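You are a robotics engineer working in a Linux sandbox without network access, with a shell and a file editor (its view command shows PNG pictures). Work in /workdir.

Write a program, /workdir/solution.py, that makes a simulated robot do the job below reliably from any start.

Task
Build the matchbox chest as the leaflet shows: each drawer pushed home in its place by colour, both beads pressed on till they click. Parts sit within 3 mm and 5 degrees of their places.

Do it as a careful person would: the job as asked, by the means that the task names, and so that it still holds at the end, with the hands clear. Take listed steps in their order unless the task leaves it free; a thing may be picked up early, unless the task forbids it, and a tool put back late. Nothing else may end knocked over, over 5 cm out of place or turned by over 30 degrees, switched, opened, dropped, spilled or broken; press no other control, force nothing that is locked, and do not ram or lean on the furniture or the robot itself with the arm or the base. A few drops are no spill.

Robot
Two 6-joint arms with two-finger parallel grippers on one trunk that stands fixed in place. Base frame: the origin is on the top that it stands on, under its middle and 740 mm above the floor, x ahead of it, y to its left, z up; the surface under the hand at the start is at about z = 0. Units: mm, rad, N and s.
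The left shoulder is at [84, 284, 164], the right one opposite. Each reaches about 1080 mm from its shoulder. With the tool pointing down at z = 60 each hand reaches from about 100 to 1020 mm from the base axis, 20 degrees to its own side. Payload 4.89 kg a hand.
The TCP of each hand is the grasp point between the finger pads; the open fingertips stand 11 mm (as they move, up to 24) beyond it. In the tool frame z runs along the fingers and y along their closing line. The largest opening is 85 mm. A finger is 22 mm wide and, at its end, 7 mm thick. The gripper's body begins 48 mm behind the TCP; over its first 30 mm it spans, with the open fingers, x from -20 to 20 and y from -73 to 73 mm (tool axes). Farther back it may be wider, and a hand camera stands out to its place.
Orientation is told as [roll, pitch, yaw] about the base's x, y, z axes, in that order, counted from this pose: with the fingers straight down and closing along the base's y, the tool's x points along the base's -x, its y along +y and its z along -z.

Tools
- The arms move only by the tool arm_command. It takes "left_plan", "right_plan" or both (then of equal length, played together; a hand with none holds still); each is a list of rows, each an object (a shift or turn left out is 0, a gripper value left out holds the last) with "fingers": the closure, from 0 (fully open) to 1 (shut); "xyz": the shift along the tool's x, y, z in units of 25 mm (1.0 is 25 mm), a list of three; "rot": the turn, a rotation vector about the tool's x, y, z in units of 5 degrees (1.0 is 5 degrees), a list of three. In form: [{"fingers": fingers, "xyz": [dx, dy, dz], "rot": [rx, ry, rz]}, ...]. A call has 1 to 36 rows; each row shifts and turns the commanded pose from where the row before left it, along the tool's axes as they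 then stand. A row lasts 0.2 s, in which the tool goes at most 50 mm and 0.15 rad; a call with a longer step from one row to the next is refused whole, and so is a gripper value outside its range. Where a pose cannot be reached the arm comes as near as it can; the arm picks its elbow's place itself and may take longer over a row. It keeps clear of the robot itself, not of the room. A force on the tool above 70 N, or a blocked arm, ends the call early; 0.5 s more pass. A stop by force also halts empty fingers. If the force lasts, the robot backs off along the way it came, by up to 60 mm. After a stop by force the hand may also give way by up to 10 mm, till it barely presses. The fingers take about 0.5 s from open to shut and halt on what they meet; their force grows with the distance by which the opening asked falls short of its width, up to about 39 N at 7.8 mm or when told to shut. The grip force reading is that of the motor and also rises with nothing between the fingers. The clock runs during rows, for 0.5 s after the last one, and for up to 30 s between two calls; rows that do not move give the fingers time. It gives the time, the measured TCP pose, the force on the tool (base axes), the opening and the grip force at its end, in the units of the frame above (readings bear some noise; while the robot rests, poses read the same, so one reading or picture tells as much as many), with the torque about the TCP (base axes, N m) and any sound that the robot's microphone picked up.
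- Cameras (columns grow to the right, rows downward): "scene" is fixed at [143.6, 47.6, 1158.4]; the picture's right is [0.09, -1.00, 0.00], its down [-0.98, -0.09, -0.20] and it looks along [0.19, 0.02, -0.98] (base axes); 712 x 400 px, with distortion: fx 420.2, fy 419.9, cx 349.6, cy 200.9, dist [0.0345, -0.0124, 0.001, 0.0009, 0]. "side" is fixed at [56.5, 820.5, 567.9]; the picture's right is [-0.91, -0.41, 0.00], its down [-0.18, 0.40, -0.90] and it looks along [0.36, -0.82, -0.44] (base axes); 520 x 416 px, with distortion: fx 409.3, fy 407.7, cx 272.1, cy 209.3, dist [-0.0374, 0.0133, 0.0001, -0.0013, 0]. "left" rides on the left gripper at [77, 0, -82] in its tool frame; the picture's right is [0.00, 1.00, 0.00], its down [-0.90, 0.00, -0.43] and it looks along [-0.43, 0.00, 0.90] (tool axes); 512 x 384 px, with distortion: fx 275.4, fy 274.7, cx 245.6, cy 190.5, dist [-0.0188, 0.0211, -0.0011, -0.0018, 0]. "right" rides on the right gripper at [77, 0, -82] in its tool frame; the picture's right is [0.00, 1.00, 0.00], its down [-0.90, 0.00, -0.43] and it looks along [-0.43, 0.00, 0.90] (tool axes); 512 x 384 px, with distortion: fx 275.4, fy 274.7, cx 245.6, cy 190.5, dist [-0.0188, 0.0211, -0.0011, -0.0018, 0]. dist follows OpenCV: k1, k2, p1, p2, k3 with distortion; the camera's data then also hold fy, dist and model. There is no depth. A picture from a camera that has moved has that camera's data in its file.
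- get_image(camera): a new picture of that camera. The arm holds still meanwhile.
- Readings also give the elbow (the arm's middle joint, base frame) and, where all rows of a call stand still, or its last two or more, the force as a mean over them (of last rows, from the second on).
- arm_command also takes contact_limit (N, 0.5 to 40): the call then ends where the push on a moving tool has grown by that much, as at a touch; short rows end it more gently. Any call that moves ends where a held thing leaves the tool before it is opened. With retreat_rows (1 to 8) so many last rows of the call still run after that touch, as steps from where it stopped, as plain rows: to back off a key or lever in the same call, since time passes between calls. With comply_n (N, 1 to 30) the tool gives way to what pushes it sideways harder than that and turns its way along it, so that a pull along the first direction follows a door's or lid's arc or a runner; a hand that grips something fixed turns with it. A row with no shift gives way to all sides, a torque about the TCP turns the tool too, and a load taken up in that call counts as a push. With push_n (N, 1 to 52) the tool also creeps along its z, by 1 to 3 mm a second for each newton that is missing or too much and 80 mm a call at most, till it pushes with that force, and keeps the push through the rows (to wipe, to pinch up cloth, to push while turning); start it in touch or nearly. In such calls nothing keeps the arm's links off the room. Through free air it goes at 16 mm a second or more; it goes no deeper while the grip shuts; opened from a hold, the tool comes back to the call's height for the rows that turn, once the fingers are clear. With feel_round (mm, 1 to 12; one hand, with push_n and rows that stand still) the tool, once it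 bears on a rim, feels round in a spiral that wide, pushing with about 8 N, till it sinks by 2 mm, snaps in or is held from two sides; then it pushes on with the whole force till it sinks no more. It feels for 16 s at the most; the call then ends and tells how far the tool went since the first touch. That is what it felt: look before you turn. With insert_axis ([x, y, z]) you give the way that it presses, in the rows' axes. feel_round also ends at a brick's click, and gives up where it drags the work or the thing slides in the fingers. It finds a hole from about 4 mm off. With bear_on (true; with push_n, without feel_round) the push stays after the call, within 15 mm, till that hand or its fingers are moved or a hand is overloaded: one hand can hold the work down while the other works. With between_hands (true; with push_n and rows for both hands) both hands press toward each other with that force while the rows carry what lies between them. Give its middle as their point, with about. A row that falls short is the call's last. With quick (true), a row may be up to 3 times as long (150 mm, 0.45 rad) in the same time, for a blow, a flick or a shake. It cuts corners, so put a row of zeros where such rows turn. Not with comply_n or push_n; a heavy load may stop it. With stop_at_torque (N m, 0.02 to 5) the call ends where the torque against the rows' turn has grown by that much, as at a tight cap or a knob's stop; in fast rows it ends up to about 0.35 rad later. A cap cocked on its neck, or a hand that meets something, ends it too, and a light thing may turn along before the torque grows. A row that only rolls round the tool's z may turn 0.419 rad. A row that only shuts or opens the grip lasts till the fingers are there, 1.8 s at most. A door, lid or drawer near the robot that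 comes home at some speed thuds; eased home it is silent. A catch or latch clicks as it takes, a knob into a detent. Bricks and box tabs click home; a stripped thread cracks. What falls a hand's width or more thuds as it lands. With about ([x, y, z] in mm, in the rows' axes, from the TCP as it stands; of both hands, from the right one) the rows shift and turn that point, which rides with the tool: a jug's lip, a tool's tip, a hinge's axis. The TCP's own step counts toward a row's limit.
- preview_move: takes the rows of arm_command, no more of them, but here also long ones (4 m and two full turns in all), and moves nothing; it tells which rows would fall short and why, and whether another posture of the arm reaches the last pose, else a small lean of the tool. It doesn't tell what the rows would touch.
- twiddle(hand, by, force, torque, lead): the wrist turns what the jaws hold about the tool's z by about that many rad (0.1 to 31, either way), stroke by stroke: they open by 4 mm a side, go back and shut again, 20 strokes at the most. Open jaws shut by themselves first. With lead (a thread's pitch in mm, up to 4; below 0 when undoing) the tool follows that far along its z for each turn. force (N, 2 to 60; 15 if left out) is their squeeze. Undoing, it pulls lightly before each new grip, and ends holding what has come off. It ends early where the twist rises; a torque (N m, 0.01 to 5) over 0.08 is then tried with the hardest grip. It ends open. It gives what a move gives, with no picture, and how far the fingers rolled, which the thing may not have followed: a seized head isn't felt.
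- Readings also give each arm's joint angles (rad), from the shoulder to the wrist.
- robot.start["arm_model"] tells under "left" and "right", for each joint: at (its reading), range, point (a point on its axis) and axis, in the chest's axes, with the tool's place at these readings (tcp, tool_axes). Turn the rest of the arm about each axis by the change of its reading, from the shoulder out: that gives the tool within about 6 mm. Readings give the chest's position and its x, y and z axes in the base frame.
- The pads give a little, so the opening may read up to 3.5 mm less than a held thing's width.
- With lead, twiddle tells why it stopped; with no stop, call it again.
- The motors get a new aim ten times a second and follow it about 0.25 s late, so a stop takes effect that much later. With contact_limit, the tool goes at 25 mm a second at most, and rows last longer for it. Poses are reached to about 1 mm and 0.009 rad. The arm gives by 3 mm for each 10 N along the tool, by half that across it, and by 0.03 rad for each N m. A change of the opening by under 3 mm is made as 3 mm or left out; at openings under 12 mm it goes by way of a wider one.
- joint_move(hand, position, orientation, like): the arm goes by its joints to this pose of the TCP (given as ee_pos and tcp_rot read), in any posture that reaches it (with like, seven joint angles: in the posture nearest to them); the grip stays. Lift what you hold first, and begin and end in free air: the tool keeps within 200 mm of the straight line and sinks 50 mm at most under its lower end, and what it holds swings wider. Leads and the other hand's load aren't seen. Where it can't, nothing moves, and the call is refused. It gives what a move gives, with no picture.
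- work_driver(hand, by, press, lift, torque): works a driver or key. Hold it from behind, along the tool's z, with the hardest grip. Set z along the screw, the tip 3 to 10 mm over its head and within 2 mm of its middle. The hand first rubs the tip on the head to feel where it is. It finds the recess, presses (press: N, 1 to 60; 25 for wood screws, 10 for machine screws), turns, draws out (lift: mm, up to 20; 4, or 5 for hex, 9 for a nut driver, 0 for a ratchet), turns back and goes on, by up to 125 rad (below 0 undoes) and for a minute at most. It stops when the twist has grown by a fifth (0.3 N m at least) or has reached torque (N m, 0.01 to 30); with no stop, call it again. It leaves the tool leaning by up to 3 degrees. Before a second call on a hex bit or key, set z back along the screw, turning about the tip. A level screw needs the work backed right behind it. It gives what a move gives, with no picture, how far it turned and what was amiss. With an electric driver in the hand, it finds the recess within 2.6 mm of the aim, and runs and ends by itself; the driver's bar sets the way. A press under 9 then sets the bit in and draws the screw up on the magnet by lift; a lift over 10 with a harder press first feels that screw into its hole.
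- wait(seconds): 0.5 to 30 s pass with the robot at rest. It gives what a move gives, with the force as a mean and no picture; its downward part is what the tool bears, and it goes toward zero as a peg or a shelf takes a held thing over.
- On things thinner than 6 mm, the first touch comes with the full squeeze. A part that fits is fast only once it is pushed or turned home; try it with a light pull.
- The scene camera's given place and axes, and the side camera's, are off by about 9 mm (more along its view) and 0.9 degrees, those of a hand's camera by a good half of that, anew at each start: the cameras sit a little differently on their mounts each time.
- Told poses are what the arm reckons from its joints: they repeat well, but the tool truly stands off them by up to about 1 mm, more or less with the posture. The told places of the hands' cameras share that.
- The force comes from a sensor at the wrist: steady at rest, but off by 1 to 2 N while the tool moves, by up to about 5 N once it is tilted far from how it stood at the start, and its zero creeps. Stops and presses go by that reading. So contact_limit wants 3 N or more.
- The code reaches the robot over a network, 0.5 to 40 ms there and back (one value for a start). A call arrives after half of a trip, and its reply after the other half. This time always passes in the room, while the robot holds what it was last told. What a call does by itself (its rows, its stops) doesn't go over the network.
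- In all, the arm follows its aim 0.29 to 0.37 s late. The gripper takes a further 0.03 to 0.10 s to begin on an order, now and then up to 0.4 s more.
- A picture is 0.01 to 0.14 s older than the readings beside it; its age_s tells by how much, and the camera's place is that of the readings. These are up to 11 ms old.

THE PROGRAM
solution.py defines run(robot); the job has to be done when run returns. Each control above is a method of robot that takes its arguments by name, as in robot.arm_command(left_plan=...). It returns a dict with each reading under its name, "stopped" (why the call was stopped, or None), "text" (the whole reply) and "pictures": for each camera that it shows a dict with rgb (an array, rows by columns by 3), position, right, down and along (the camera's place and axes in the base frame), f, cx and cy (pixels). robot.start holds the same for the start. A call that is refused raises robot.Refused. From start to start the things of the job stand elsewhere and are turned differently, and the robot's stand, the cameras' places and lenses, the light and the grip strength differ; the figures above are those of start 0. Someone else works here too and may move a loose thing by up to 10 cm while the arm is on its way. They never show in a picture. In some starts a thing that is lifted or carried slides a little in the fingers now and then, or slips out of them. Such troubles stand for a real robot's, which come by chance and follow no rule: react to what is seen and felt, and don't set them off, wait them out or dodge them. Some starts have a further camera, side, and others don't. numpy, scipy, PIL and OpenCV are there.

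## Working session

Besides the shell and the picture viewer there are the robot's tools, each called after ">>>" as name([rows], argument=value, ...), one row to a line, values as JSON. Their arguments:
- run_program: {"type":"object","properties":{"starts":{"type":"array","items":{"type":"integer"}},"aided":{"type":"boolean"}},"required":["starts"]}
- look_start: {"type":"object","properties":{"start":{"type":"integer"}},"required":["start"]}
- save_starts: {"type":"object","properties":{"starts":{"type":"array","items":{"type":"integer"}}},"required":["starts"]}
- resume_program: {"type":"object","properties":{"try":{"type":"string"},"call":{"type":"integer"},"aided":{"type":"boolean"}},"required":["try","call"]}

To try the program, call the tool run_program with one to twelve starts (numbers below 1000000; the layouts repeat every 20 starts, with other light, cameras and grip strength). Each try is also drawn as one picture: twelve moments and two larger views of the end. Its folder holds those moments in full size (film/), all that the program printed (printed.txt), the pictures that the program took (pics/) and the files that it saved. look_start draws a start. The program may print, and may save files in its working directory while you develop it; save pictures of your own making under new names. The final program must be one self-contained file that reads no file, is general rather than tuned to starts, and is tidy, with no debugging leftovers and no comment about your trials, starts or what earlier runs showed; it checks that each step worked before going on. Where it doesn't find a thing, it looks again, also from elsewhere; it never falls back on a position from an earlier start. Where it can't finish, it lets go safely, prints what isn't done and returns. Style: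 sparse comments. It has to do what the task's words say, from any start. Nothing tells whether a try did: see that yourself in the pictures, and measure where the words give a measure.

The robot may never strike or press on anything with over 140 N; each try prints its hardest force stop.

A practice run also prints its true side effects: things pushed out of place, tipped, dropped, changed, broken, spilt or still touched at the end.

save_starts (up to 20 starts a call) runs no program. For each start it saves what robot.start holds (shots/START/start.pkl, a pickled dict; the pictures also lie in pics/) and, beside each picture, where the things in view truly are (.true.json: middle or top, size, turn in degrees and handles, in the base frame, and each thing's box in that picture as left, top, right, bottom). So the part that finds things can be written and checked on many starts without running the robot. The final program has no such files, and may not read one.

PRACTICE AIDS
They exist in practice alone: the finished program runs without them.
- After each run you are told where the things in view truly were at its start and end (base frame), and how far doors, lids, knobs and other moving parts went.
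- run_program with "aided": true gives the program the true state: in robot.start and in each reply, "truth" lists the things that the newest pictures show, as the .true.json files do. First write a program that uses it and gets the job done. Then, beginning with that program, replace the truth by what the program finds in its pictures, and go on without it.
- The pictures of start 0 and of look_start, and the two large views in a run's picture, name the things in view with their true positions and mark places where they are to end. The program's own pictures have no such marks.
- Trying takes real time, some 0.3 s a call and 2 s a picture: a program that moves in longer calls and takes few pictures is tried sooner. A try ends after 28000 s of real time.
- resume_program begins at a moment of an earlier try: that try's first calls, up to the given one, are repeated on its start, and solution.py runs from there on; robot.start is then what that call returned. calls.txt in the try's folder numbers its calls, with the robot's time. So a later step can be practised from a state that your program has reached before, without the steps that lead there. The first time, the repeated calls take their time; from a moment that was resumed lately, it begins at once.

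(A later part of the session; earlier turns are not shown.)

```bash
cd /workdir && ls && cat mk.sh && wc -l src/*.py
```

```text
ba.py
base.py
cal0_left.npy
cal0_right.npy
crop.py
dev.py
ed.py
explore1.py
explore2.py
explore3.py
explore4.py
explore5.py
explore6.py
geo.py
lay.py
mk.sh
mont.py
pics
rs.py
runs
shots
show.sh
solution.py
src
start0
stats.py
t1.py
t10.py
t11.py
t12.py
t13.py
t14.py
t15.py
t16.py
t17.py
t18.py
t19.py
t2.py
t20.py
t21.py
t22.py
t23.py
t24.py
t25.py
t3.py
t4.py
t5.py
t6.py
t7.py
t8.py
t9.py
tr.py
v
x
x.sh
#!/bin/bash
cd /workdir
if [ "$1" = final ]; then cat src/[a-g]_*.py | grep -v '#DEV' > solution.py; else cat src/[a-g]_*.py src/z_dev.py > solution.py; fi
python3 -c "import solution" && wc -l solution.py
  159 src/a_geo.py
  100 src/b_parts.py
  305 src/c_vision.py
  159 src/d_world.py
   58 src/dev_collect.py
  250 src/e_arm.py
   70 src/f_grips.py
  671 src/g_task.py
   58 src/z_dev.py
 1830 total
```

```bash
cd /workdir && cat src/a_geo.py src/b_parts.py
```

```text
"""Build the matchbox chest: three storeys, top, beads, crest, then the drawers by colour.

Units are mm and degrees. A pose is a 4 x 4 matrix in the base frame. Every part has the axes
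that it takes in the finished chest: x to the back, y to the left, z up, origin under its middle.
"""
from collections import Counter, namedtuple
from contextlib import suppress
from functools import lru_cache
from itertools import combinations, islice, product
from types import SimpleNamespace

import cv2
import numpy as np
from scipy.optimize import least_squares, linprog
from scipy.spatial import ConvexHull, KDTree
from scipy.spatial.transform import Rotation


# ---------------------------------------------------------------- poses and solids

DOWN = np.diag([-1.0, 1.0, -1.0])
inv = np.linalg.inv
norm = np.linalg.norm


def pose(p=(0, 0, 0), R=None):
    T = np.eye(4)
    T[:3, 3] = p
    if R is not None:
        T[:3, :3] = R
    return T


def shift(x=0.0, y=0.0, z=0.0):
    return pose((x, y, z))


def turn(axis, angle):
    return pose(R=Rotation.from_euler(axis, angle, degrees=True).as_matrix())


def twist(x):
    """Pose from a shift and a rotation vector."""
    return pose(x[:3], Rotation.from_rotvec(x[3:], degrees=True).as_matrix())


def apply(T, points):
    return np.asarray(points, float) @ T[:3, :3].T + T[:3, 3]


def tool_pose(p, yaw, lean=0.0, roll=0.0):
    """Fingers down, camera on the -x side; lean tips the hand towards its camera."""
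    return pose(p, Rotation.from_euler("ZXY", [yaw, roll, -lean], degrees=True).as_matrix() @ DOWN)


def tool_angles(T):
    yaw, roll, lean = Rotation.from_matrix(T[:3, :3] @ DOWN).as_euler("ZXY", degrees=True)
    return np.array([yaw, -lean, roll])


def turn_between(A, B):
    """Rotation vector (rad, in A's axes) that takes A to B."""
    return Rotation.from_matrix(A[:3, :3].T @ B[:3, :3]).as_rotvec()


def gap(A, B):
    return norm(A[:3, 3] - B[:3, 3]), np.degrees(norm(turn_between(A, B)))


def heading(T):
    return np.degrees(np.arctan2(T[1, 0] - T[0, 1], T[0, 0] + T[1, 1]))


def wrap(angle):
    return (angle + 180) % 360 - 180


def along(a, b, step):
    n = max(1, int(round(norm(b - a) / step)))
    return a + np.outer((np.arange(n) + 0.5) / n, b - a)


class Solid:
    """Convex hull of some points, with its planes and its edges."""

    def __init__(self, points):
        points = np.asarray(points, float)
        hull = ConvexHull(points)
        self.corners = points[hull.vertices]
        self.planes = np.unique(hull.equations.round(6), axis=0)
        self.edges = []
        for i, neighbours in enumerate(hull.neighbors):
            for k, j in enumerate(neighbours):
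                first, second = hull.equations[[i, j], :3]
                if i < j and first @ second < 0.9999:
                    self.edges.append((*points[np.delete(hull.simplices[i], k)], first, second))
        self.facets = points[hull.simplices]

    def distance(self, points):
        """Lower bound of the distance, negative inside."""
        return (points @ self.planes[:, :3].T + self.planes[:, 3]).max(-1)

    def hides(self, points, eye, margin):
        depth = points @ self.planes[:, :3].T + self.planes[:, 3] - margin
        rate = (eye - points) @ self.planes[:, :3].T + 1e-9
        enter = np.where(rate < 0, -depth / rate, 0).max(1)
        leave = np.where(rate > 0, -depth / rate, 1).min(1)
        return enter < leave

    def skin(self, step):
        """Points about step apart all over the surface."""
        points = []
        for a, b, c in self.facets:
            n = int(2 * max(norm(b - a), norm(c - a), norm(c - b)) / step) + 1
            i, j = np.triu_indices(n + 1)
            points.append(a + np.outer(i / n, b - a) + np.outer(1 - j / n, c - a))
        points = np.vstack(points)
        _, first = np.unique(np.floor(points / step), axis=0, return_index=True)
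        return np.vstack([self.corners, points[first]])


def box(x, y, z):
    """Each side is a half width or a (from, to) pair."""
    return Solid(list(product(*[(-s, s) if np.isscalar(s) else s for s in (x, y, z)])))


def lathe(profile, y=0.0, n=16):
    angles = np.arange(n) * 2 * np.pi / n
    return Solid([(r * np.cos(a), y + r * np.sin(a), z) for r, z in profile for a in angles])


def tip_length(opening):
    """How far the fingertips stand beyond the TCP."""
    return np.interp(opening, [0, 21, 42, 53, 64, 75, 85], [24.2, 24.3, 22.5, 20.6, 18.1, 14.9, 11.2])


@lru_cache(None)
def finger_solids(opening):
    half, tip = opening / 2, tip_length(opening)
    solids = [Solid([(a * x, b * y, z) for a in (-1, 1) for b in (-1, 1)
                     for x, y, z in ((15, 16, -48), (20, 24, -60), (20, 24, -101))])]
    for s in (-1, 1):
        outlines = (
            (11, [(half, tip), (half + 7, tip), (half, tip - 38), (half + 7, tip - 38)]),
            (8, [(half + 7, tip - 5), (half + 12, tip - 6), (half + 14, tip - 38), (half + 7, tip - 38)]),
            (14, [(half + 1, tip - 37), (half + 15, tip - 37), (half + 34, tip - 46), (half + 34, tip - 58),
                  (half + 3, tip - 58)]),
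            (20, [(half + 1, tip - 43), (half + 15, tip - 40), (half + 18, tip - 50), (5, -66), (5, -90), (30, -90)]),
            (15, [(half + 20, tip - 46), (half + 34, tip - 46), (half / 3 + 58, -92), (30, -92)]),
        )
        solids += [Solid([(x, s * y, z) for x in (-w, w) for y, z in outline]) for w, outline in outlines]
    return solids


@lru_cache(None)
def hand_skin(opening):
    camera = Solid([(x, y, z) for y in (-17, 17) for x, z in ((62, -90), (89, -79), (102, -103), (76, -117), (38, -126))])
    bulk = [camera, box((-55, -28), 20, (-118, -82)), lathe([(39, -101), (39, -190)]), lathe([(55, -190), (55, -300)])]
    return np.vstack([s.skin(5) for s in finger_solids(opening)] + [s.skin(step) for s, step in zip(bulk, (6, 8, 12, 20))])


# ---------------------------------------------------------------- the kit

BOARD_TOP = 12.0
POST_Y, POST_TOP = 57.5, 112.0
BAY_Y = 25.0
LEAFLET_ROWS = (("blue", "green"), ("red", "blue"), ("green", "red"))  # bottom up, left then right
X, Y, Z = np.eye(3)
RING = np.c_[np.cos(np.arange(12) * np.pi / 6), np.sin(np.arange(12) * np.pi / 6), np.zeros(12)]


def window(centre, normal, across, width, height):
    """A rectangular hole in a face, as its outline and the face's normal."""
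    up = np.cross(normal, across)
    return np.array([centre + a * across * width / 2 + b * up * height / 2
                     for a, b in ((-1, -1), (1, -1), (1, 1), (-1, 1))]), normal


def post_holes(height):
    return [window(y * Y + z * Z, n, X, 7.7, 7.7) for y in (-POST_Y, POST_Y) for z, n in ((0, -Z), (height, Z))]


def cues(dark, light, normal, sign=1):
    """Pairs of places that tell one side from another: the first is darker (sign 1) or it is not (-1)."""
    return [(*a, *b, *normal, sign) for a, b in zip(*np.broadcast_arrays(dark, light))]


class Shape:
    """Solids with their colour (None: the part's own), holes in the first one, and the ways to rest.

    Each of these, upright first, has one footprint: an axis, the tips about it, and a step of yaw.
    """

    def __init__(self, pieces, holes=(), cues=(), rests=(), step=4.0):
        self.solids = [solid for solid, _ in pieces]
        self.colours = [colour for _, colour in pieces]
        self.cues = np.reshape(cues, (-1, 10))
        self.rests = [[turn("z", yaw) @ turn(axis, tip) for tip in tips for yaw in range(0, 360, spin)]
                      for axis, tips, spin in rests]
        self.lies = [turn(axis, tip) for axis, tips, _ in rests for tip in tips]
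        self.skin = np.vstack([solid.skin(step) for solid in self.solids])
        self.corners = np.vstack([solid.corners for solid in self.solids])
        self.middle = (self.solids[0].corners.min(0) + self.solids[0].corners.max(0)) / 2
        self.radius = norm(self.corners - self.middle, axis=1).max()
        rows = []
        for k, solid in enumerate(self.solids):
            for a, b, first, second in solid.edges:
                rows += [(*p, *(b - a) / norm(b - a), *first, *second, *(first + second), k, 0)
                         for p in along(a, b, step)]
        for outline, normal in holes:
            for a, b in zip(outline, np.roll(outline, -1, 0)):
                inward = outline.mean(0) - (a + b) / 2
                trim = (b - a) * (0.12 if norm(b - a) < 10 else 0.04)
                rows += [(*p, *(b - a) / norm(b - a), *normal, *normal, *inward / norm(inward), 0, 1)
                         for p in along(a + trim, b - trim, min(step, norm(b - a) / 4))]
        rows = np.array(rows)
        self.point, self.tangent, self.first, self.second, self.outward = np.split(rows[:, :15], 5, axis=1)
        self.piece, self.hole = rows[:, 15].astype(int), rows[:, 16] > 0
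        self.sharp = (self.first * self.second).sum(1) < 0.3


POST = [(3.1, 12), (3.1, POST_TOP - 3), (2.2, POST_TOP - 0.9), (0.8, POST_TOP)]
PLINTH = Shape([(box(37, 74, (0, 12)), None), (lathe(POST, -POST_Y), "wood"), (lathe(POST, POST_Y), "wood")],
               rests=[("x", [0], 360)])

BAYS = np.array([(29, y, 20.5) for y in (-43, -37, -31, -19, -13, -7, 7, 13, 19, 31, 37, 43)])
PILLARS = np.sign(BAYS) * (29, 57, 19)
STOREY = Shape([(box(29, 66, (0, 27)), None)],
               post_holes(27) + [window(-29 * X + y * Y + 13.5 * Z, -X, Y, 47.6, 22.2) for y in (-BAY_Y, BAY_Y)],
               cues(BAYS - 58 * X, PILLARS - 58 * X, -X) + cues(BAYS, PILLARS, X, -1),
               [("x", [0], 180), ("y", [90, -90], 360)])

SLOT = np.array([(18, y, 9) for y in range(-10, 11, 4)])
TOP = Shape([(box(29.5, 72, (0, 9)), None)], post_holes(9) + [window(18 * X + 9 * Z, Z, X, 5.6, 30.6)],
            cues(SLOT, SLOT - 8 * X, Z) + cues(SLOT - 36 * X, SLOT - 28 * X, Z, -1), [("x", [0], 180)])

GABLE = Solid([(x, s * y, z) for x in (-2.6, 2.6) for s in (-1, 1) for y, z in ((36, 8), (36, 12.5), (9, 40))])
CREST = Shape([(GABLE, None), (box(2.5, 14.5, (0, 8)), None)],
              rests=[("x", [0], 360), ("y", [90], 180), ("x", [134.5, -134.5, 180], 360)], step=2.5)

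BEAD = Shape([(lathe([(6.2, 0), (8, 2.2), (8, 11.5), (4, 16)], n=20), None)], [(3.3 * RING[::2], -Z)],
             rests=[("y", [0], 360), ("y", [90, 139], 6), ("y", [180], 360)], step=2.5)

KNOB = Solid([(x, r * c, 10 + r * s) for c, s, _ in RING for x, r in ((-31, 2), (-33, 4.4), (-35.5, 4.4), (-37.3, 1.5))])
DRAWER = Shape([(box((-27, 26.6), 23.2, (0, 20)), None), (KNOB, "yellow")], [window(20 * Z, Z, X, 48.2, 42)],
               cues([(-34, y, 11) for y in (-16, -13, 13, 16)], 1.2 * RING[::3] + (-34, 0, 11), 0 * Z),
               [("x", [0], 90), ("x", [90, -90], 180), ("y", [90], 360), ("x", [180], 90)], 3.0)
KNOB_ALONE = Shape([(KNOB, "yellow")], step=1.5)


class Part:
    def __init__(self, name, shape, colour, T=None):
        self.name, self.shape, self.colour, self.T = name, shape, colour, T
        self.placed, self.tries = False, 0
        self.tumbled = False  # it may lie any way up

    @property
    def middle(self):
        return apply(self.T, self.shape.middle)
```

```bash
cd /workdir && cat src/c_vision.py
```

```text
# ---------------------------------------------------------------- seeing

HUES = {"red": (-15, 11), "brown": (12, 27), "wood": (26, 64), "warm": (-10, 45), "green": (80, 165), "blue": (195, 250)}
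LEEWAY = np.array([1, 1, 1, 0.25, 0.25, 0.25])  # of a told camera pose


def sample(image, pixels):
    return cv2.remap(image, np.ascontiguousarray(pixels, np.float32), None, cv2.INTER_LINEAR, borderMode=cv2.BORDER_REPLICATE)


def ramp(value, zero, one):
    return np.clip((value - zero) / (one - zero), 0, 1)


class Camera:
    """How a hand's camera differs from what is told of it."""

    def __init__(self):
        self.correction = np.eye(4)
        self.cast = np.ones(3, np.float32)


class View:
    def __init__(self, picture, camera, tool, opening):
        self.rgb, self.camera, self.tool = picture["rgb"], camera, tool
        self.fingers = finger_solids(int(round(opening)))
        self.focal = np.array([picture["f"], picture.get("fy", picture["f"])])
        self.centre = np.array([picture["cx"], picture["cy"]])
        self.dist = np.array(picture.get("dist", np.zeros(5)), float)
        u, _, v = np.linalg.svd(np.array([picture["right"], picture["down"], picture["along"]]).T)
        self.told = pose(picture["position"], u @ v)
        self.signals = {}

    @property
    def eye(self):
        return self.told @ self.camera.correction

    def project(self, points):
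        """Pixels of the points, and whether they lie in the picture."""
        local = apply(inv(self.eye), points)
        x, y = np.clip(np.moveaxis(local[..., :2] / np.maximum(local[..., 2:], 1), -1, 0), -1.3, 1.3)
        k1, k2, p1, p2, k3 = self.dist
        r = x * x + y * y
        radial = 1 + r * (k1 + r * (k2 + r * k3))
        pixels = np.stack([x * radial + 2 * p1 * x * y + p2 * (r + 2 * x * x),
                           y * radial + 2 * p2 * x * y + p1 * (r + 2 * y * y)], -1) * self.focal + self.centre
        size = np.array(self.rgb.shape[1::-1])
        return pixels, (abs(pixels - size / 2) < size / 2 - 6).all(-1) & (local[..., 2] > 20)

    def rays(self, pixels):
        """Directions through the pixels, in the camera's axes."""
        K = np.c_[np.diag([*self.focal, 0])[:, :2], [*self.centre, 1]]
        flat = cv2.undistortPoints(np.asarray(pixels, float).reshape(-1, 1, 2), K, self.dist)[:, 0]
        return np.c_[flat, np.ones(len(flat))]

    def hidden(self, points, others=(), margin=1.0):
        """Which points lie behind the fingers or behind other parts."""
        eye = self.eye[:3, 3]
        sight = points.mean(0) - eye
        reach = norm(points - points.mean(0), axis=1).max()
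        groups = [(self.fingers, self.tool, margin)]
        for other in others:
            t = np.clip((other.middle - eye) @ sight / (sight @ sight), 0, 1)
            if norm(eye + t * sight - other.middle) < other.shape.radius + reach:
                groups.append((other.shape.solids, other.T, -0.6))
        result = np.zeros(len(points), bool)
        for solids, T, grown in groups:
            local, source = apply(inv(T), points), apply(inv(T), eye)
            for solid in solids:
                result |= solid.hides(local, source, grown)
        return result

    def open_sky(self):
        """Small picture that is 0 on the fingers."""
        if "sky" not in self.signals:
            h, w = self.rgb.shape[:2]
            grid = np.stack(np.meshgrid(np.arange(0, w, 8), np.arange(0, h, 8)), -1)
            free = ~self.hidden(apply(self.eye, 300 * self.rays(grid)), margin=2.5)
            self.signals["sky"] = free.reshape(grid.shape[:2]).astype(np.float32)
        return self.signals["sky"]

    def signal(self, colour):
        """How strongly each pixel shows the colour: 0 on grey and on other hues."""
        if colour not in self.signals:
            rgb = self.rgb.astype(np.float32) / self.camera.cast
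            hue, saturation, _ = cv2.split(cv2.cvtColor(cv2.GaussianBlur(rgb, (0, 0), 0.8), cv2.COLOR_RGB2HSV))
            hue = (hue + 60) % 360 - 60
            if colour == "yellow":
                match = ramp(hue, 32, 38) * ramp(hue, 75, 65) * ramp(hue + 40 * saturation, 56, 63)
            else:
                low, high = HUES[colour]
                match = ramp(hue, low - 3, low + 3) * ramp(hue, high + 3, high - 3)
            self.signals[colour] = (rgb.max(2) * match * ramp(saturation, 0.07, 0.2)).astype(np.float32)
        return self.signals[colour]


def calibrate(camera, views):
    """Find the camera's colour cast and its true place on the hand; give the points that this triangulates."""
    pixels = np.vstack([cv2.blur(v.rgb, (3, 3))[130::4, ::4].reshape(-1, 3) for v in views]).astype(np.float32)
    pixels = pixels[pixels.mean(1) > 35]
    camera.cast = np.median(pixels / pixels.mean(1, keepdims=True), 0)

    sift = cv2.SIFT_create(3000, contrastThreshold=0.012, enable_precise_upscale=True)
    features = []
    for view in views:
        free = cv2.resize(view.open_sky(), view.rgb.shape[1::-1]) > 0.99
        keys, descriptors = sift.detectAndCompute(cv2.cvtColor(view.rgb, cv2.COLOR_RGB2GRAY), free.astype(np.uint8))
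        features.append((view.rays([k.pt for k in keys]), descriptors, [k.size for k in keys]))
    pairs = []
    for i, j in combinations(range(len(views)), 2):
        for m, n in cv2.BFMatcher().knnMatch(features[i][1], features[j][1], k=2):
            if m.distance < 0.75 * n.distance and features[i][2][m.queryIdx] < 8:
                pairs.append((i, j, *features[i][0][m.queryIdx], *features[j][0][m.trainIdx]))
    pairs = np.array(pairs)
    told = np.array([v.told for v in views])

    def triangulate(x, pairs):
        """x: the camera's correction, then each view's own small error."""
        A, B = (told @ [twist(x[:6] + own * LEEWAY) for own in x[6:].reshape(-1, 6)])[pairs[:, :2].T.astype(int)]
        a, b = (np.einsum("nij,nj->ni", C[:, :3, :3], ray) for C, ray in ((A, pairs[:, 2:5]), (B, pairs[:, 5:])))
        base, across = B[:, :3, 3] - A[:, :3, 3], np.cross(a, b)
        slopes = [np.einsum("nji,nj->ni", C[:, :3, :2], np.cross(base, ray)) for C, ray in ((A, b), (B, a))]
        miss = views[0].focal[0] * (across * base).sum(1) / norm(np.hstack(slopes), axis=1)
        depth = (np.cross(base, b) * across).sum(1) / (across * across).sum(1)
        return miss, A[:, :3, 3] + a * depth[:, None], depth

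    x = np.zeros(6 + 6 * len(views))
    for limit, scale, prior in ((20, 5, 1e4), (15, 3, 1e4), (8, 2, 1e4), *((5, s, 1) for s in np.geomspace(2, 0.4, 6))):
        miss, points, depth = triangulate(x, pairs)
        good = (abs(miss) < limit) & (depth > 100) & (points[:, 2] > -60) & (points[:, 2] < 300)
        miss, points = miss[good], points[good]
        J = np.stack([triangulate(x + step, pairs[good])[0] - miss for step in 0.01 * np.eye(len(x))], 1) / 0.01
        weight = 1 / (1 + (miss / scale) ** 2) ** 2
        stiffness = np.where(np.arange(len(x)) < 6, 1e-3, prior)
        x -= np.linalg.solve(J.T @ (J * weight[:, None]) + np.diag(stiffness), J.T @ (weight * miss) + stiffness * x)
    camera.correction = twist(x[:6])
    return points[abs(miss) < 0.5]


def in_sight(part, T, view, others, points, pieces):
    """Which of these points of the part lie in the picture with nothing before them."""
    shape, eye = part.shape, apply(inv(T), view.eye[:3, 3])
    seen = view.project(apply(T, points))[1]
    for k, solid in enumerate(shape.solids if len(shape.solids) > 1 else ()):
        seen &= (pieces == k) | ~solid.hides(points, eye, 0.7)
    return seen & ~view.hidden(apply(T, points), others) if seen.any() else seen


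def visible_edges(part, T, view, others):
    """The edge points worth measuring in this view, and the way from each to its darker side."""
    shape = part.shape
    sight = apply(inv(T), view.eye[:3, 3]) - shape.point
    sight /= norm(sight, axis=1, keepdims=True)
    swap = (shape.second @ T[2, :3] > shape.first @ T[2, :3])[:, None]
    upper, lower = np.where(swap, shape.second, shape.first), np.where(swap, shape.first, shape.second)
    a, b = (sight * upper).sum(1), (sight * lower).sum(1)
    outline = (a * b < 0) & (~shape.sharp | (np.maximum(a, b) > 0.28))
    crease = shape.sharp & (upper @ T[2, :3] > 0.6) & (a > 0.28) & (b > 0)
    chosen = np.flatnonzero(np.where(shape.hole, a > 0.3, outline | crease) & (abs((sight * shape.tangent).sum(1)) < 0.95))
    chosen = chosen[in_sight(part, T, view, others, shape.point[chosen], shape.piece[chosen])]
    for other in others if part.placed else ():
        if other.placed and other.shape in (STOREY, TOP):
            chosen = chosen[other.shape.solids[0].distance(apply(inv(other.T) @ T, shape.point[chosen])) > 1.5]
    return chosen, np.where(crease[:, None], lower - upper, shape.outward)[chosen]


def measure_edges(part, T, view, chosen, outward, reach):
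    """For each edge point: pixels to the edge seen, its contrast, and pixels per mm of a shift."""
    shape = part.shape
    points = apply(T, shape.point[chosen])
    pixels = view.project(points)[0]
    slope = np.stack([view.project(points + 0.1 * axis)[0] - pixels for axis in (X, Y, Z)], -1) * 10
    tangent = np.einsum("nij,nj->ni", slope, shape.tangent[chosen] @ T[:3, :3].T)
    tangent /= norm(tangent, axis=1, keepdims=True)
    normal = tangent[:, ::-1] * (1, -1)
    gradient = np.einsum("ni,nij->nj", normal, slope)
    sign = np.sign((gradient * (outward @ T[:3, :3].T)).sum(1))[:, None]
    normal, gradient = normal * sign, gradient * sign

    span = int(2 * max(2.0, reach * np.median(norm(gradient, axis=1))))
    steps = np.arange(-span - 8, span + 9) / 2
    lines = [pixels[:, None] + steps[:, None] * normal[:, None] + side * tangent[:, None] for side in (-1.2, 0, 1.2)]
    strength = np.zeros(lines[0].shape[:2], np.float32)
    for k in np.unique(shape.piece[chosen]):
        rows = shape.piece[chosen] == k
        strength[rows] = sum(sample(view.signal(shape.colours[k] or part.colour), line[rows]) for line in lines) / 3
    mean = cv2.blur(strength, (5, 1))
    inside, outside = mean[:, 5:-11], mean[:, 11:-5]
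    contrast = (inside - outside) / (inside + outside + 35)
    best = (contrast * (1 - 0.5 * (steps[8:-8] / steps[-9]) ** 2)).argmax(1)
    rows = np.arange(len(chosen))[:, None]

    profile = sum(sample(view.rgb, line).astype(np.float32) for line in lines)[rows, best[:, None] + np.arange(17)]
    jump = profile[:, 2:6].mean(1) - profile[:, 11:15].mean(1)
    fall = np.maximum(np.einsum("nkc,nc->nk", profile[:, 2:-4] - profile[:, 4:-2], jump), 0)
    fall = np.maximum(fall - 0.5 * fall.max(1, keepdims=True), 0) + 1e-6
    offset = steps[8 + best] + fall @ np.arange(-5, 6) / 2 / fall.sum(1)
    return offset, contrast[rows[:, 0], best], gradient


def fit(part, T, views, others, reaches, give, riders=()):
    """Move the part from T, by about `give` (its own axes), till its edges lie on those in the views.

    Riders move with it and count as well. Gives the pose and the share of the edges that were found.
    """
    anchor, middle, share = T, shift(*part.shape.middle), 0.0
    members = [(part, shift())] + [(rider, inv(part.T) @ rider.T) for rider in riders]
    stiffness = np.diag(1 / np.array(give, float) ** 2)
    for reach in reaches:
        found = []
        for view, (member, place) in product(views, members):
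            chosen, outward = visible_edges(member, T @ place, view, [other for other in others if other is not member])
            if len(chosen) > 4:
                offset, contrast, gradient = measure_edges(member, T @ place, view, chosen, outward, reach)
                gradient = gradient @ T[:3, :3]
                lever = np.radians(np.cross(apply(place, member.shape.point[chosen]) - part.shape.middle, gradient))
                found.append(np.c_[offset, ramp(contrast, 0.1, 0.35), gradient, lever])
        if sum(map(len, found)) < 15:
            return T, 0.0
        found = np.vstack(found)
        offset, trust, J = found[:, 0], found[:, 1], found[:, 2:]
        moved = inv(anchor @ middle) @ T @ middle
        moved = np.r_[moved[:3, 3], np.degrees(turn_between(np.eye(4), moved))]
        step = np.zeros(6)
        for scale in np.geomspace(max(1.0, reach * np.median(norm(J[:, :3], axis=1))), max(0.5, reach / 5), 6):
            weight = trust / (1 + ((offset - J @ step) / scale) ** 2) / max(1.0, scale) ** 2 / 2
            step = np.linalg.solve(J.T @ (J * weight[:, None]) + stiffness, J.T @ (weight * offset) - stiffness @ moved)
        T = T @ middle @ twist(step) @ inv(middle)
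        share = np.mean(trust * np.exp(-((offset - J @ step) / 1.2) ** 2))
    return T, share


def cues_in_sight(part, T, view, others):
    cues, piece = part.shape.cues, len(part.shape.solids) - 1
    sight = apply(inv(T), view.eye[:3, 3]) - cues[:, :3]
    facing = (sight * cues[:, 6:9]).sum(1) >= 0.45 * norm(sight, axis=1) * norm(cues[:, 6:9], axis=1)
    return cues[facing & in_sight(part, T, view, others, cues[:, :3], piece) & in_sight(part, T, view, others, cues[:, 3:6], piece)]


def evidence(part, T, views, others=()):
    """From -1 to 1: do the views show the part this way round? 0 where they can't tell."""
    votes = [np.zeros(6)]
    for view in views:
        seen = cues_in_sight(part, T, view, others)
        if len(seen):
            signal = view.signal(part.shape.colours[-1] or part.colour)
            dark, light = sample(signal, view.project(apply(T, [seen[:, :3], seen[:, 3:6]]))[0]) + 10
            votes.append(seen[:, 9] * (2 * ramp(dark / light, 0.75, 0.45) - 1))
    return np.concatenate(votes).mean()


def bore_seen(centre, axes, views, others):
    """For each way that a bead's axis may point, how plainly the views show the dark bore at its foot."""
    across = np.cross(axes, (0.01, 0.02, 1))
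    across /= norm(across, axis=1, keepdims=True)
    disc = RING[:, :1] * across[:, None] + RING[:, 1:2] * np.cross(axes, across)[:, None]
    mouths, votes = centre - 8 * axes, np.zeros(len(axes))
    for view in views:
        red, sight = view.rgb[..., 0].astype(np.float32) + 1, centre - view.eye[:3, 3]
        dark, light = (sample(red, view.project(mouths[:, None] + r * disc)[0]) for r in (1.6, 4.9))
        facing = ramp(axes @ sight / norm(sight), 0.2, 0.4) * ~view.hidden(mouths, others)
        votes += facing * ramp(dark.mean(1) / np.percentile(light, 25, axis=1), 0.9, 0.4)
    return votes


def fit_bead(part, T, views, others):
    """A bead's outline tells where it lies, its bore how it is tipped; with no bore in sight it stands upright."""
    T, share = fit(part, shift(*apply(T, BEAD.middle) - BEAD.middle), views, others, (7, 3, 1.5), (5, 5, 5, 0.01, 0.01, 0.01))
    centre, turns = apply(T, BEAD.middle), np.vstack(BEAD.rests[1:])
    votes = bore_seen(centre, turns[:, :3, 2], views, others)
    dbg('bore', round(votes.max(), 2))  #DEV
    if votes.max() < 0.45:
        return T, share
    tipped = shift(*centre) @ turns[votes.argmax()] @ shift(*-BEAD.middle)
    T, tipped_share = fit(part, tipped, views, others, (3, 1.5), (3, 3, 3, 0.01, 0.01, 0.01))
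    return T, max(share, tipped_share)


def plan_view(colour, views, cells):
    """For each cell, the share of the views in which it shows the colour."""
    votes, seen = np.zeros((2, *cells.shape[:2]), np.float32)
    for view in views:
        pixels, inside = view.project(cells)
        inside &= sample(view.open_sky(), pixels / 8) > 0.99
        votes += inside * ramp(sample(view.signal(colour), pixels), 12, 35)
        seen += inside
    return votes / np.maximum(seen, 1.5)


def footprints(share, outline, cell):
    """Cells and turns at which the outline matches the plan view, the best first."""
    size = int((norm(outline, axis=1).max() + 13) / cell)
    grid = np.stack(np.mgrid[-size:size + 1, -size:size + 1], -1) * cell
    planes = ConvexHull(outline).equations
    yaws = np.arange(0, 180, 6 if size * cell > 33 else 180)
    matches = []
    for yaw in yaws:
        distance = (grid @ turn("z", yaw)[:2, :2] @ planes[:, :2].T + planes[:, 2]).max(-1)
        body, rim = np.clip(-distance, -2, 2) + 2, np.maximum(distance - 2, 0) * (distance < 12)
        matches.append(cv2.filter2D(share, -1, body / body.sum() - 0.7 * rim / rim.sum(), borderType=cv2.BORDER_CONSTANT))
    best, which = np.max(matches, 0), np.argmax(matches, 0)
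    peaks = np.argwhere((best == cv2.dilate(best, np.ones((13, 13)))) & (best > 0.3))
    return [(i, j, yaws[which[i, j]]) for i, j in sorted(peaks, key=lambda p: -best[tuple(p)])]
```

```bash
cd /workdir && cat src/d_world.py src/e_arm.py
```

```text
# ---------------------------------------------------------------- what stands where

BASES = {"left": np.array([60.0, 420.0]), "right": np.array([60.0, -420.0])}
TRUNK = Shape([(box((-60, 82), 58, (0, 118)), None), (box((-30, 45), 32, (0, 700)), None)], step=50)
PEDESTAL = Shape([(lathe([(78, 0), (78, 240)]), None)], step=50)
BOARD = Shape([(box((-165, 135), 420, (-BOARD_TOP, 0)), None)], step=50)  # these about the plinth
CRADLE = Shape([(box(45, 82, (0, 9)), None)], step=50)
STAND = Shape([(box(10, 22.5, (0, 8)), None)], step=50)
STAND_PLACE = shift(-105, 345)
BESIDE_BOARD = Shape([(box((-175, -35), (-700, -495), (-12, 18)), None), (box((-400, -190), (-700, -530), (-12, 85)), None)], step=50)
TOUCHY = 1.3  # a hand may come this much nearer to the board or the table than to other things


def separation(points, things, limit=30.0):
    """Distance from the points to the things, if under the limit."""
    least, low, high = limit, points.min(0) - limit, points.max(0) + limit
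    for thing in things:
        corners = apply(thing.T, thing.shape.corners)
        first, last = corners.min(0), corners.max(0)
        if (first < high).all() and (last > low).all():
            near = apply(inv(thing.T), points[((points > first - limit) & (points < last + limit)).all(1)])
            for solid in thing.shape.solids if len(near) else ():
                least = min(least, solid.distance(near).min() + TOUCHY * (thing.shape is BOARD))
    return least


class World:
    def __init__(self):
        self.plinth = Part("plinth", PLINTH, "brown")
        self.storeys = [Part("storey", STOREY, "wood") for _ in LEAFLET_ROWS]
        self.top = Part("top", TOP, "brown")
        self.crest = Part("crest", CREST, "warm")
        self.beads = [Part("bead", BEAD, "yellow") for _ in range(2)]
        self.drawers = [Part(f"{colour} drawer", DRAWER, colour) for row in LEAFLET_ROWS for colour in row]
        self.loose = [*self.storeys, self.top, *self.drawers, *self.beads, self.crest]
        self.robot = [Part("trunk", TRUNK, None, shift())] + [Part("arm", PEDESTAL, None, shift(*p)) for p in BASES.values()]
        self.fixed = []
        self.board = None
        self.leaflet = np.array([0, 0, 0, -1000.0])

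    def lay_out(self, cloud):
        """Place the board about the plinth, and the leaflet by the points seen behind it."""
        plinth = self.plinth
        if plinth.T[0, 0] < 0:
            plinth.T = plinth.T @ turn("z", 180)
        plinth.placed = True
        self.board = shift(*plinth.T[:2, 3], BOARD_TOP) @ turn("z", heading(plinth.T))
        self.fixed = [Part("board", shape, None, self.board) for shape in (BOARD, CRADLE, BESIDE_BOARD)]
        self.fixed.append(Part("stand", STAND, None, self.board @ STAND_PLACE))
        back = plinth.T[0, 3] + 140
        cloud = cloud[(cloud[:, 0] > back) & (cloud[:, 0] < back + 190) & (cloud[:, 2] > 25) & (cloud[:, 2] < 260)]
        b, c, a = 0, 0, back + 10
        if len(cloud) > 100:
            b, c, a = least_squares(lambda x: cloud[:, 1:] @ x[:2] + x[2] - cloud[:, 0], [0, 0.5, a], loss="cauchy", f_scale=2).x
        self.leaflet = np.array([1, -b, -c, -a]) / norm([1, b, c])

    def others(self, part=None):
        return [other for other in (self.plinth, *self.loose) if other is not part and other.T is not None]

    def stack(self):
        return [part for part in self.others() if part.placed and part.shape in (PLINTH, STOREY, TOP)]

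    def clearance(self, points, obstacles, limit=30.0):
        """Distance from the points to the table, the leaflet and the obstacles, if under the limit."""
        leaflet = -(points @ self.leaflet[:3] + self.leaflet[3]) - 3
        if self.board is not None:
            leaflet = np.maximum(leaflet, abs(points[:, 1] - self.board[1, 3]) - 260)
        return min(points[:, 2].min() + TOUCHY, leaflet.min(), separation(points, obstacles, limit))

    def covered(self, part, points, margin=0.0):
        """Which points lie over or under the part's body."""
        level = np.concatenate([points[..., :2], np.full_like(points[..., :1], part.middle[2])], -1)
        return part.shape.solids[0].distance(apply(inv(part.T), level)) < margin

    def ground(self, points, others):
        """Height of what a thing would rest on at these points."""
        if self.board is None:
            return np.full(points.shape[:-1], BOARD_TOP)
        height = BOARD_TOP * self.covered(self.fixed[0], points)
        for other in others:
            if other.shape in (PLINTH, STOREY, TOP):
                top = apply(other.T, other.shape.solids[0].corners)[:, 2].max()
                height = np.maximum(height, top * self.covered(other, points, 0 if other.shape is PLINTH else -4))
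        return height

    def open_ground(self, points, wide):
        """Which points lie where a part may be: on or by the board, or on the table round it."""
        if self.board is None:
            return (abs(points[..., 1]) < 300) & (points[..., 0] < 560)
        x, y, _ = np.moveaxis(apply(inv(self.board), points), -1, 0)
        if not wide:
            return (abs(y) < 465) & (x < 190)
        before_leaflet = points @ self.leaflet[:3] + self.leaflet[3] < 0
        return (abs(y) < 490) & (x < 240) & ((abs(y) > 240) | before_leaflet)

    def rest(self, shape, xy, turned, others=()):
        """Pose of the shape when it lies at xy, turned so; over a step it tips."""
        T = shift(*xy) @ turned @ shift(*-shape.middle)
        points = apply(T, shape.skin)
        ground = self.ground(points, others)
        lift, tip = (ground - points[:, 2]).max(), np.zeros(3)
        if np.ptp(ground) > 0 and shape is not BEAD:
            levers = np.c_[np.ones(len(points)), points[:, :2] - xy]
            lift, a, b = linprog([1, 0, 0], -levers, points[:, 2] - ground, bounds=[(None, None), (-.4, .4), (-.4, .4)]).x
            tip = np.array([b, -a, 0])
        return pose((*xy, lift), Rotation.from_rotvec(tip).as_matrix()) @ turned @ shift(*-shape.middle)

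    def best_of(self, part, guesses, views, give=(8, 8, 3, 5, 5, 10)):
        """Fit the part from each guess; give the best score and its pose."""
        others = self.others(part)
        spot = apply(guesses[0], [part.shape.middle])
        views = [v for v in views if v.project(spot)[1][0] and not v.hidden(spot)[0]]
        views = sorted(views, key=lambda v: norm(v.eye[:3, 3] - spot))[:7]
        trials = []
        for guess in guesses:
            if part.shape is BEAD:
                T, share = fit_bead(part, guess, views, others)
            else:
                T, share = fit(part, guess, views, others, (7, 3, 1.5), give)
            upside_down = part.shape is DRAWER and T[2, 2] < -0.5
            trials.append((share + 0.2 * evidence(part, T, views, others) - 0.15 * upside_down, T))
        dbg('best', part.name, sorted([round(t[0], 2) for t in trials])[::-1][:4])  #DEV
        return max(trials, key=lambda trial: trial[0])

    def find(self, part, views, tumbled=False):
        """Search the views for the part; sets its pose, or None."""
        part.T, cell, others, shape = None, 2.5, self.others(part), part.shape
        if shape is CREST:
            score, T = self.best_of(part, [self.board @ STAND_PLACE @ shift(z=1)], views, (2, 2, 1, 2, 2, 2))
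            if score > 0.35:
                part.T = T
                return True
        cells = np.moveaxis(np.mgrid[60:700:cell, -760:640:cell, :1], 0, -1)[:, :, 0]
        supports = others if tumbled else ()
        ground = self.ground(cells, supports)
        free = self.open_ground(cells, tumbled)
        for other in others:
            if other.colour == part.colour or shape is CREST and not other.placed:
                free &= ~self.covered(other, cells, 4)
        places = []
        for turns in shape.rests if tumbled and shape is not BEAD else shape.rests[:1]:
            body = apply(turns[0], shape.solids[0].corners - shape.middle)
            cells[..., 2] = ground - apply(turns[0], shape.corners - shape.middle)[:, 2].min()
            share = plan_view(part.colour, views, cells) * free
            places += [(cells[i, j, :2], yaw, turns) for i, j, yaw in footprints(share, body[:, :2], cell)[:3]]
        best = 0.4 if shape is DRAWER else 0.5
        for nudge in ((0, 0), (6, 0), (-6, 0), (0, 6), (0, -6)):
            for xy, yaw, turns in places:
                guesses = [self.rest(shape, xy + nudge, turn("z", yaw) @ turned, supports) for turned in turns]
                score, T = self.best_of(part, guesses, views)
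                if score > best and all(norm(apply(T, shape.middle) - other.middle) > 12 for other in others):
                    best, part.T = score + 0.05, T
                if best > 0.75:
                    break
            if part.T is not None:
                return True
        return False


# ---------------------------------------------------------------- moving

FLOORS = (60, 90, 120, 140, 165)  # heights at which a hand may travel


class Trouble(Exception):
    """A step did not go as planned."""


class Arm:
    def __init__(self, robot, side, world):
        self.robot, self.side, self.world = robot, side, world
        self.sign = 1 if side == "left" else -1
        self.camera = Camera()
        self.home = tool_pose((330, 500 * self.sign, 270), 0)
        self.held = self.hold = self.gripped = self.width = self.lost = None
        self.read(robot.start)
        self.aim = self.T  # the commanded pose, from which the rows count
        self.asked_from, self.unreached = self.T, []

    def read(self, reply):
        turned = Rotation.from_euler("xyz", reply[f"{self.side}_tcp_rot"]).as_matrix()
        self.T = pose(reply[f"{self.side}_ee_pos"], turned @ DOWN)
        self.opening = reply[f"{self.side}_opening"]
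        self.force = np.array(reply[f"{self.side}_ft_force"])
        if self.held:
            self.held.T = self.T @ self.hold

    def command(self, rows, **options):
        before, reply = self.T, self.robot.arm_command(**{f"{self.side}_plan": rows}, **options)
        self.read(reply)
        for row in rows:
            turned = Rotation.from_rotvec(np.multiply(row.get("rot", 0 * Z), 5), degrees=True)
            self.aim = self.aim @ pose(np.multiply(row.get("xyz", 0 * Z), 25), turned.as_matrix())
        distance, angle = gap(self.aim, self.T)
        if reply["stopped"] or distance > 1.5 or angle > 1:
            self.aim = self.T
        else:
            shifted, turned = 0.3 * (np.array(gap(before, self.T)) > 2)
            error = Rotation.from_rotvec(turned * turn_between(self.aim, self.T))
            self.aim = self.aim @ pose(shifted * (inv(self.aim) @ self.T)[:3, 3], error.as_matrix())
        if self.held and self.opening < self.gripped - min(3.0, self.gripped / 2):
            part = self.held
            dbg('DROP', part, self.opening)  #DEV
            self.held, self.lost, part.T = None, (part, part.middle), None
            raise Trouble(f"the {part.name} slipped out of the fingers")
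        return reply

    def fingers(self, opening):
        if abs(opening - self.opening) > 2:
            self.command([{"fingers": float(np.clip(1 - opening / 85, 0, 1))}])

    def grab(self, part, hold, width):
        """Shut on the part; tells whether something of its width is held."""
        self.fingers(width - 9)
        self.command([{}, {}])
        if not width - min(4.5, width - 1) < self.opening < width + 2:
            return False
        self.held, self.hold, self.gripped, self.width = part, hold, self.opening, width
        return True

    def let_go(self, opening):
        self.held = None
        self.fingers(opening)

    def carries_at(self, T):
        self.hold, self.held.T = inv(self.T) @ T, T

    def picture(self):
        picture = self.robot.get_image(camera=self.side)["pictures"][self.side]
        return View(picture, self.camera, self.T, self.width + 2 if self.held else self.opening)

    def azimuth(self, T):
        wrist = (T[:3, 3] - 242 * T[:3, 2])[:2] - BASES[self.side]
        return np.degrees(np.arctan2(wrist[1], wrist[0]) + self.sign * np.arcsin(min(1, 127 / norm(wrist))))

    def wind(self, T):
        """How far the last joint is turned at this pose."""
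        x, y, _ = turn("z", self.azimuth(T))[:3, 1] @ T[:3, :3]
        return np.degrees(np.arctan2(-x, y))

    def stop(self, T):
        """Position and angles of a pose, its yaw within the range of the wrist."""
        angles, yaw = tool_angles(T), self.azimuth(T) + self.wind(T)
        angles[0] = yaw + wrap(angles[0] - yaw)
        return np.r_[T[:3, 3], angles]

    def roundabout(self, start, end):
        """Stops that have the hand do its turning away from the robot's own body."""
        stops = [np.r_[370, np.clip((start[1] + end[1]) / 2, -300, 300), stop[2:]] for stop in (start, end)]
        for stop in stops:
            azimuth = self.azimuth(tool_pose(stop[:3], *stop[3:]))
            stop[3] = np.clip(stop[3], azimuth - 150, azimuth + 150)
        return [start, *stops, end]

    def skin(self, opening=None):
        """Points on the hand and on what it holds; given an opening, on the empty hand."""
        points = hand_skin(round(self.opening if opening is None else opening))
        return np.vstack([points, apply(self.hold, self.held.shape.skin)]) if self.held and opening is None else points

    def clearance(self, T, opening=None, without=None):
        """How far the hand, its wrist and what it holds would be from everything else at this pose."""
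        things = [thing for thing in self.world.others(self.held) if thing is not without] + self.world.fixed
        elbow_axis = turn("z", self.azimuth(T))[:3, 1]
        back = np.cross(elbow_axis, T[:3, 2])
        joint = T[:3, 3] - 242 * T[:3, 2] + 100 * back / max(norm(back), 0.1)
        wrist = joint + np.outer([0, 55, 110, 165], self.sign * elbow_axis)
        return min(self.world.clearance(apply(T, self.skin(opening)), things + self.world.robot),
                   self.world.clearance(wrist, things, 115) - 84)

    def path(self, stops, step=40.0, angle=8.3):
        poses = []
        for a, b in zip(stops, stops[1:]):
            n = int(max(norm((b - a)[:3]) / step, abs(b - a)[3:].sum() / angle)) + 1
            poses += [tool_pose(s[:3], *s[3:]) for s in np.linspace(a, b, n + 1)[1:]]
        return poses

    def rows(self, poses):
        return [{"xyz": ((inv(A) @ B)[:3, 3] / 25).tolist(), "rot": (turn_between(A, B) / np.radians(5)).tolist()}
                for A, B in zip([self.aim] + poses, poses)]

    def in_reach(self, stops):
        stops, coarse = [self.stop(self.aim), *stops], 1.0
        while len(self.path(stops, 60 * coarse, 20 * coarse)) > 36:
            coarse *= 1.3
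        rows = self.rows(self.path(stops, 60 * coarse, 20 * coarse))
        try:
            text = self.robot.preview_move(**{f"{self.side}_plan": rows})["text"]
        except self.robot.Refused:
            return False
        if "short" in text: dbg('reach', self.side, stops[-1].round(), text[text.find('(row'):][:70])  #DEV
        return "short" not in text

    def reaches(self, *tools):
        """Can the arm, from where it is, come down to each of these poses in turn?"""
        if gap(self.asked_from, self.T)[0] > 2:
            self.asked_from, self.unreached = self.T, []
        if any(np.less(gap(tool, T), (15, 8)).all() for tool, T in product(tools, self.unreached)):
            return False
        stops = [self.stop(shift(z=max(0, 200 - self.T[2, 3])) @ self.T)]
        for tool in tools:
            hover = tool @ shift(z=-45)
            high = self.stop(shift(z=max(0, 150 - hover[2, 3])) @ hover)
            stops += [*self.roundabout(stops[-1], high)[1:], self.stop(hover), self.stop(tool @ shift(z=3))]
            if not self.in_reach(stops):
                self.unreached.append(tool)
                return False
            stops += [self.stop(hover), high]
        return True

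    def follow(self, stops, **options):
        rows = self.rows(self.path([self.stop(self.aim), *stops])) + [{}, {}]
        for first in range(0, len(rows), 36):
            reply = self.command(rows[first:first + 36], **options)
            if reply["stopped"]:
                raise Trouble(f"the {self.side} arm was {reply['stopped']}")

    def courses(self, start, end, hang):
        """Courses from stop to stop, each at rising heights; what is held stays low for as long as it can."""
        def over(floor, *stops):
            return [(x, y, max(z, floor + hang), *angles) for x, y, z, *angles in stops]

        if self.held:
            yield [over(FLOORS[0], start, end)]
            for back in (15, 110):
                near = (end[0] - back, end[1] + np.clip(start[1] - end[1], -160, 160), 0, *end[3:])
                yield [over(FLOORS[0], start, near) + over(floor, near, end) for floor in FLOORS]
        for stops in ((start, end), self.roundabout(start, end)):
            yield [over(floor, *stops) for floor in FLOORS]
            yield [over(200, *stops)]

    def routes(self, goal):
        """Ways to the goal that keep clear of all that is known."""
        start, end = self.stop(self.T), self.stop(goal)
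        ends = [(T, self.clearance(T) - 1.5) for T in (self.T, goal)]
        if ends[1][1] < -1:
            return

        @lru_cache(None)
        def clear(*leg):
            return all(self.clearance(T) > min(10, *(margin + 0.1 * norm((T - E)[:2, 3]) for E, margin in ends))
                       for T in self.path(np.array(leg), 15, 7))

        hang = max(-(self.skin() @ T[2, :3]).min() for T in (self.T, goal))
        for winding in [0] if abs(end - start)[3] < 120 else [0, -360 * np.sign(end - start)[3]]:
            wound = end + (0, 0, 0, winding, 0, 0)
            for course in self.courses(start, wound, hang):
                ways = ([tuple(start), *stops, tuple(wound)] for stops in course)
                yield from islice((np.array(way[1:]) for way in ways if all(map(clear, way, way[1:]))), 1)

    def go(self, goal):
        """Travel to the goal; False, with nothing moved, where there is no way."""
        for stops in self.routes(goal):
            if self.in_reach(stops):
                self.follow(stops)
                return True
        return False

    def travel(self, goal):
        if not self.go(goal):
            raise Trouble(f"the {self.side} arm finds no way to {goal[:3, 3].round()}")

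    def move(self, goal, **options):
        """A short way in a straight line."""
        start, end = self.stop(self.aim), self.stop(goal)
        end[3] = start[3] + wrap(end[3] - start[3])
        self.follow([end], **options)

    def settle(self, goal, way):
        """Come to the goal along the way, once more if the hand stands off that line."""
        for _ in range(4):
            self.move(shift(*-4 * way) @ goal, contact_limit=7)
            self.move(goal, contact_limit=7)
            if norm(np.cross((self.T - goal)[:3, 3], way)) < 0.6 and gap(self.T, goal)[1] < 0.55:
                break
        dbg('settle', _, (self.T - goal)[:3, 3].round(1), round(gap(self.T, goal)[1], 2))  #DEV

    def feel(self, way, limit):
        """Shift by way, till the push has grown by limit; tells whether it did."""
        n = int(norm(way) / 4) + 1
        reply = self.command([{"xyz": (way @ self.aim[:3, :3] / n / 25).tolist()}] * n + [{}, {}], contact_limit=limit)
        return bool(reply["stopped"])

    def push(self, way, idle):
        """Shift by way; tells whether the hand then bears against something, however light."""
        if self.feel(way, 4):
            return True
        self.command([{}] * 4)
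        dbg('push', way.round(1), (self.force - idle).round(1))  #DEV
        return (idle - self.force) @ way > 0.9 * norm(way)

    def idle_force(self):
        self.command([{}] * 4)
        return self.force

    def unload(self):
        """Lower what is held till it bears on something, and let go."""
        if self.held:
            any(self.feel(-100 * Z, 5) for _ in range(4))
            self.let_go(85)
            self.move(self.T @ shift(z=-50))

    def park(self):
        if gap(self.T, self.home)[0] > 20 and not self.go(self.home):
            self.move(shift(z=max(0, 260 - self.T[2, 3])) @ self.T)
            self.read(self.robot.joint_move(hand=self.side, position=self.home[:3, 3].tolist(), orientation=[0, 0, 0],
                                            like=list(self.robot.start[f"{self.side}_joint angles"])))
            self.aim = self.T
```

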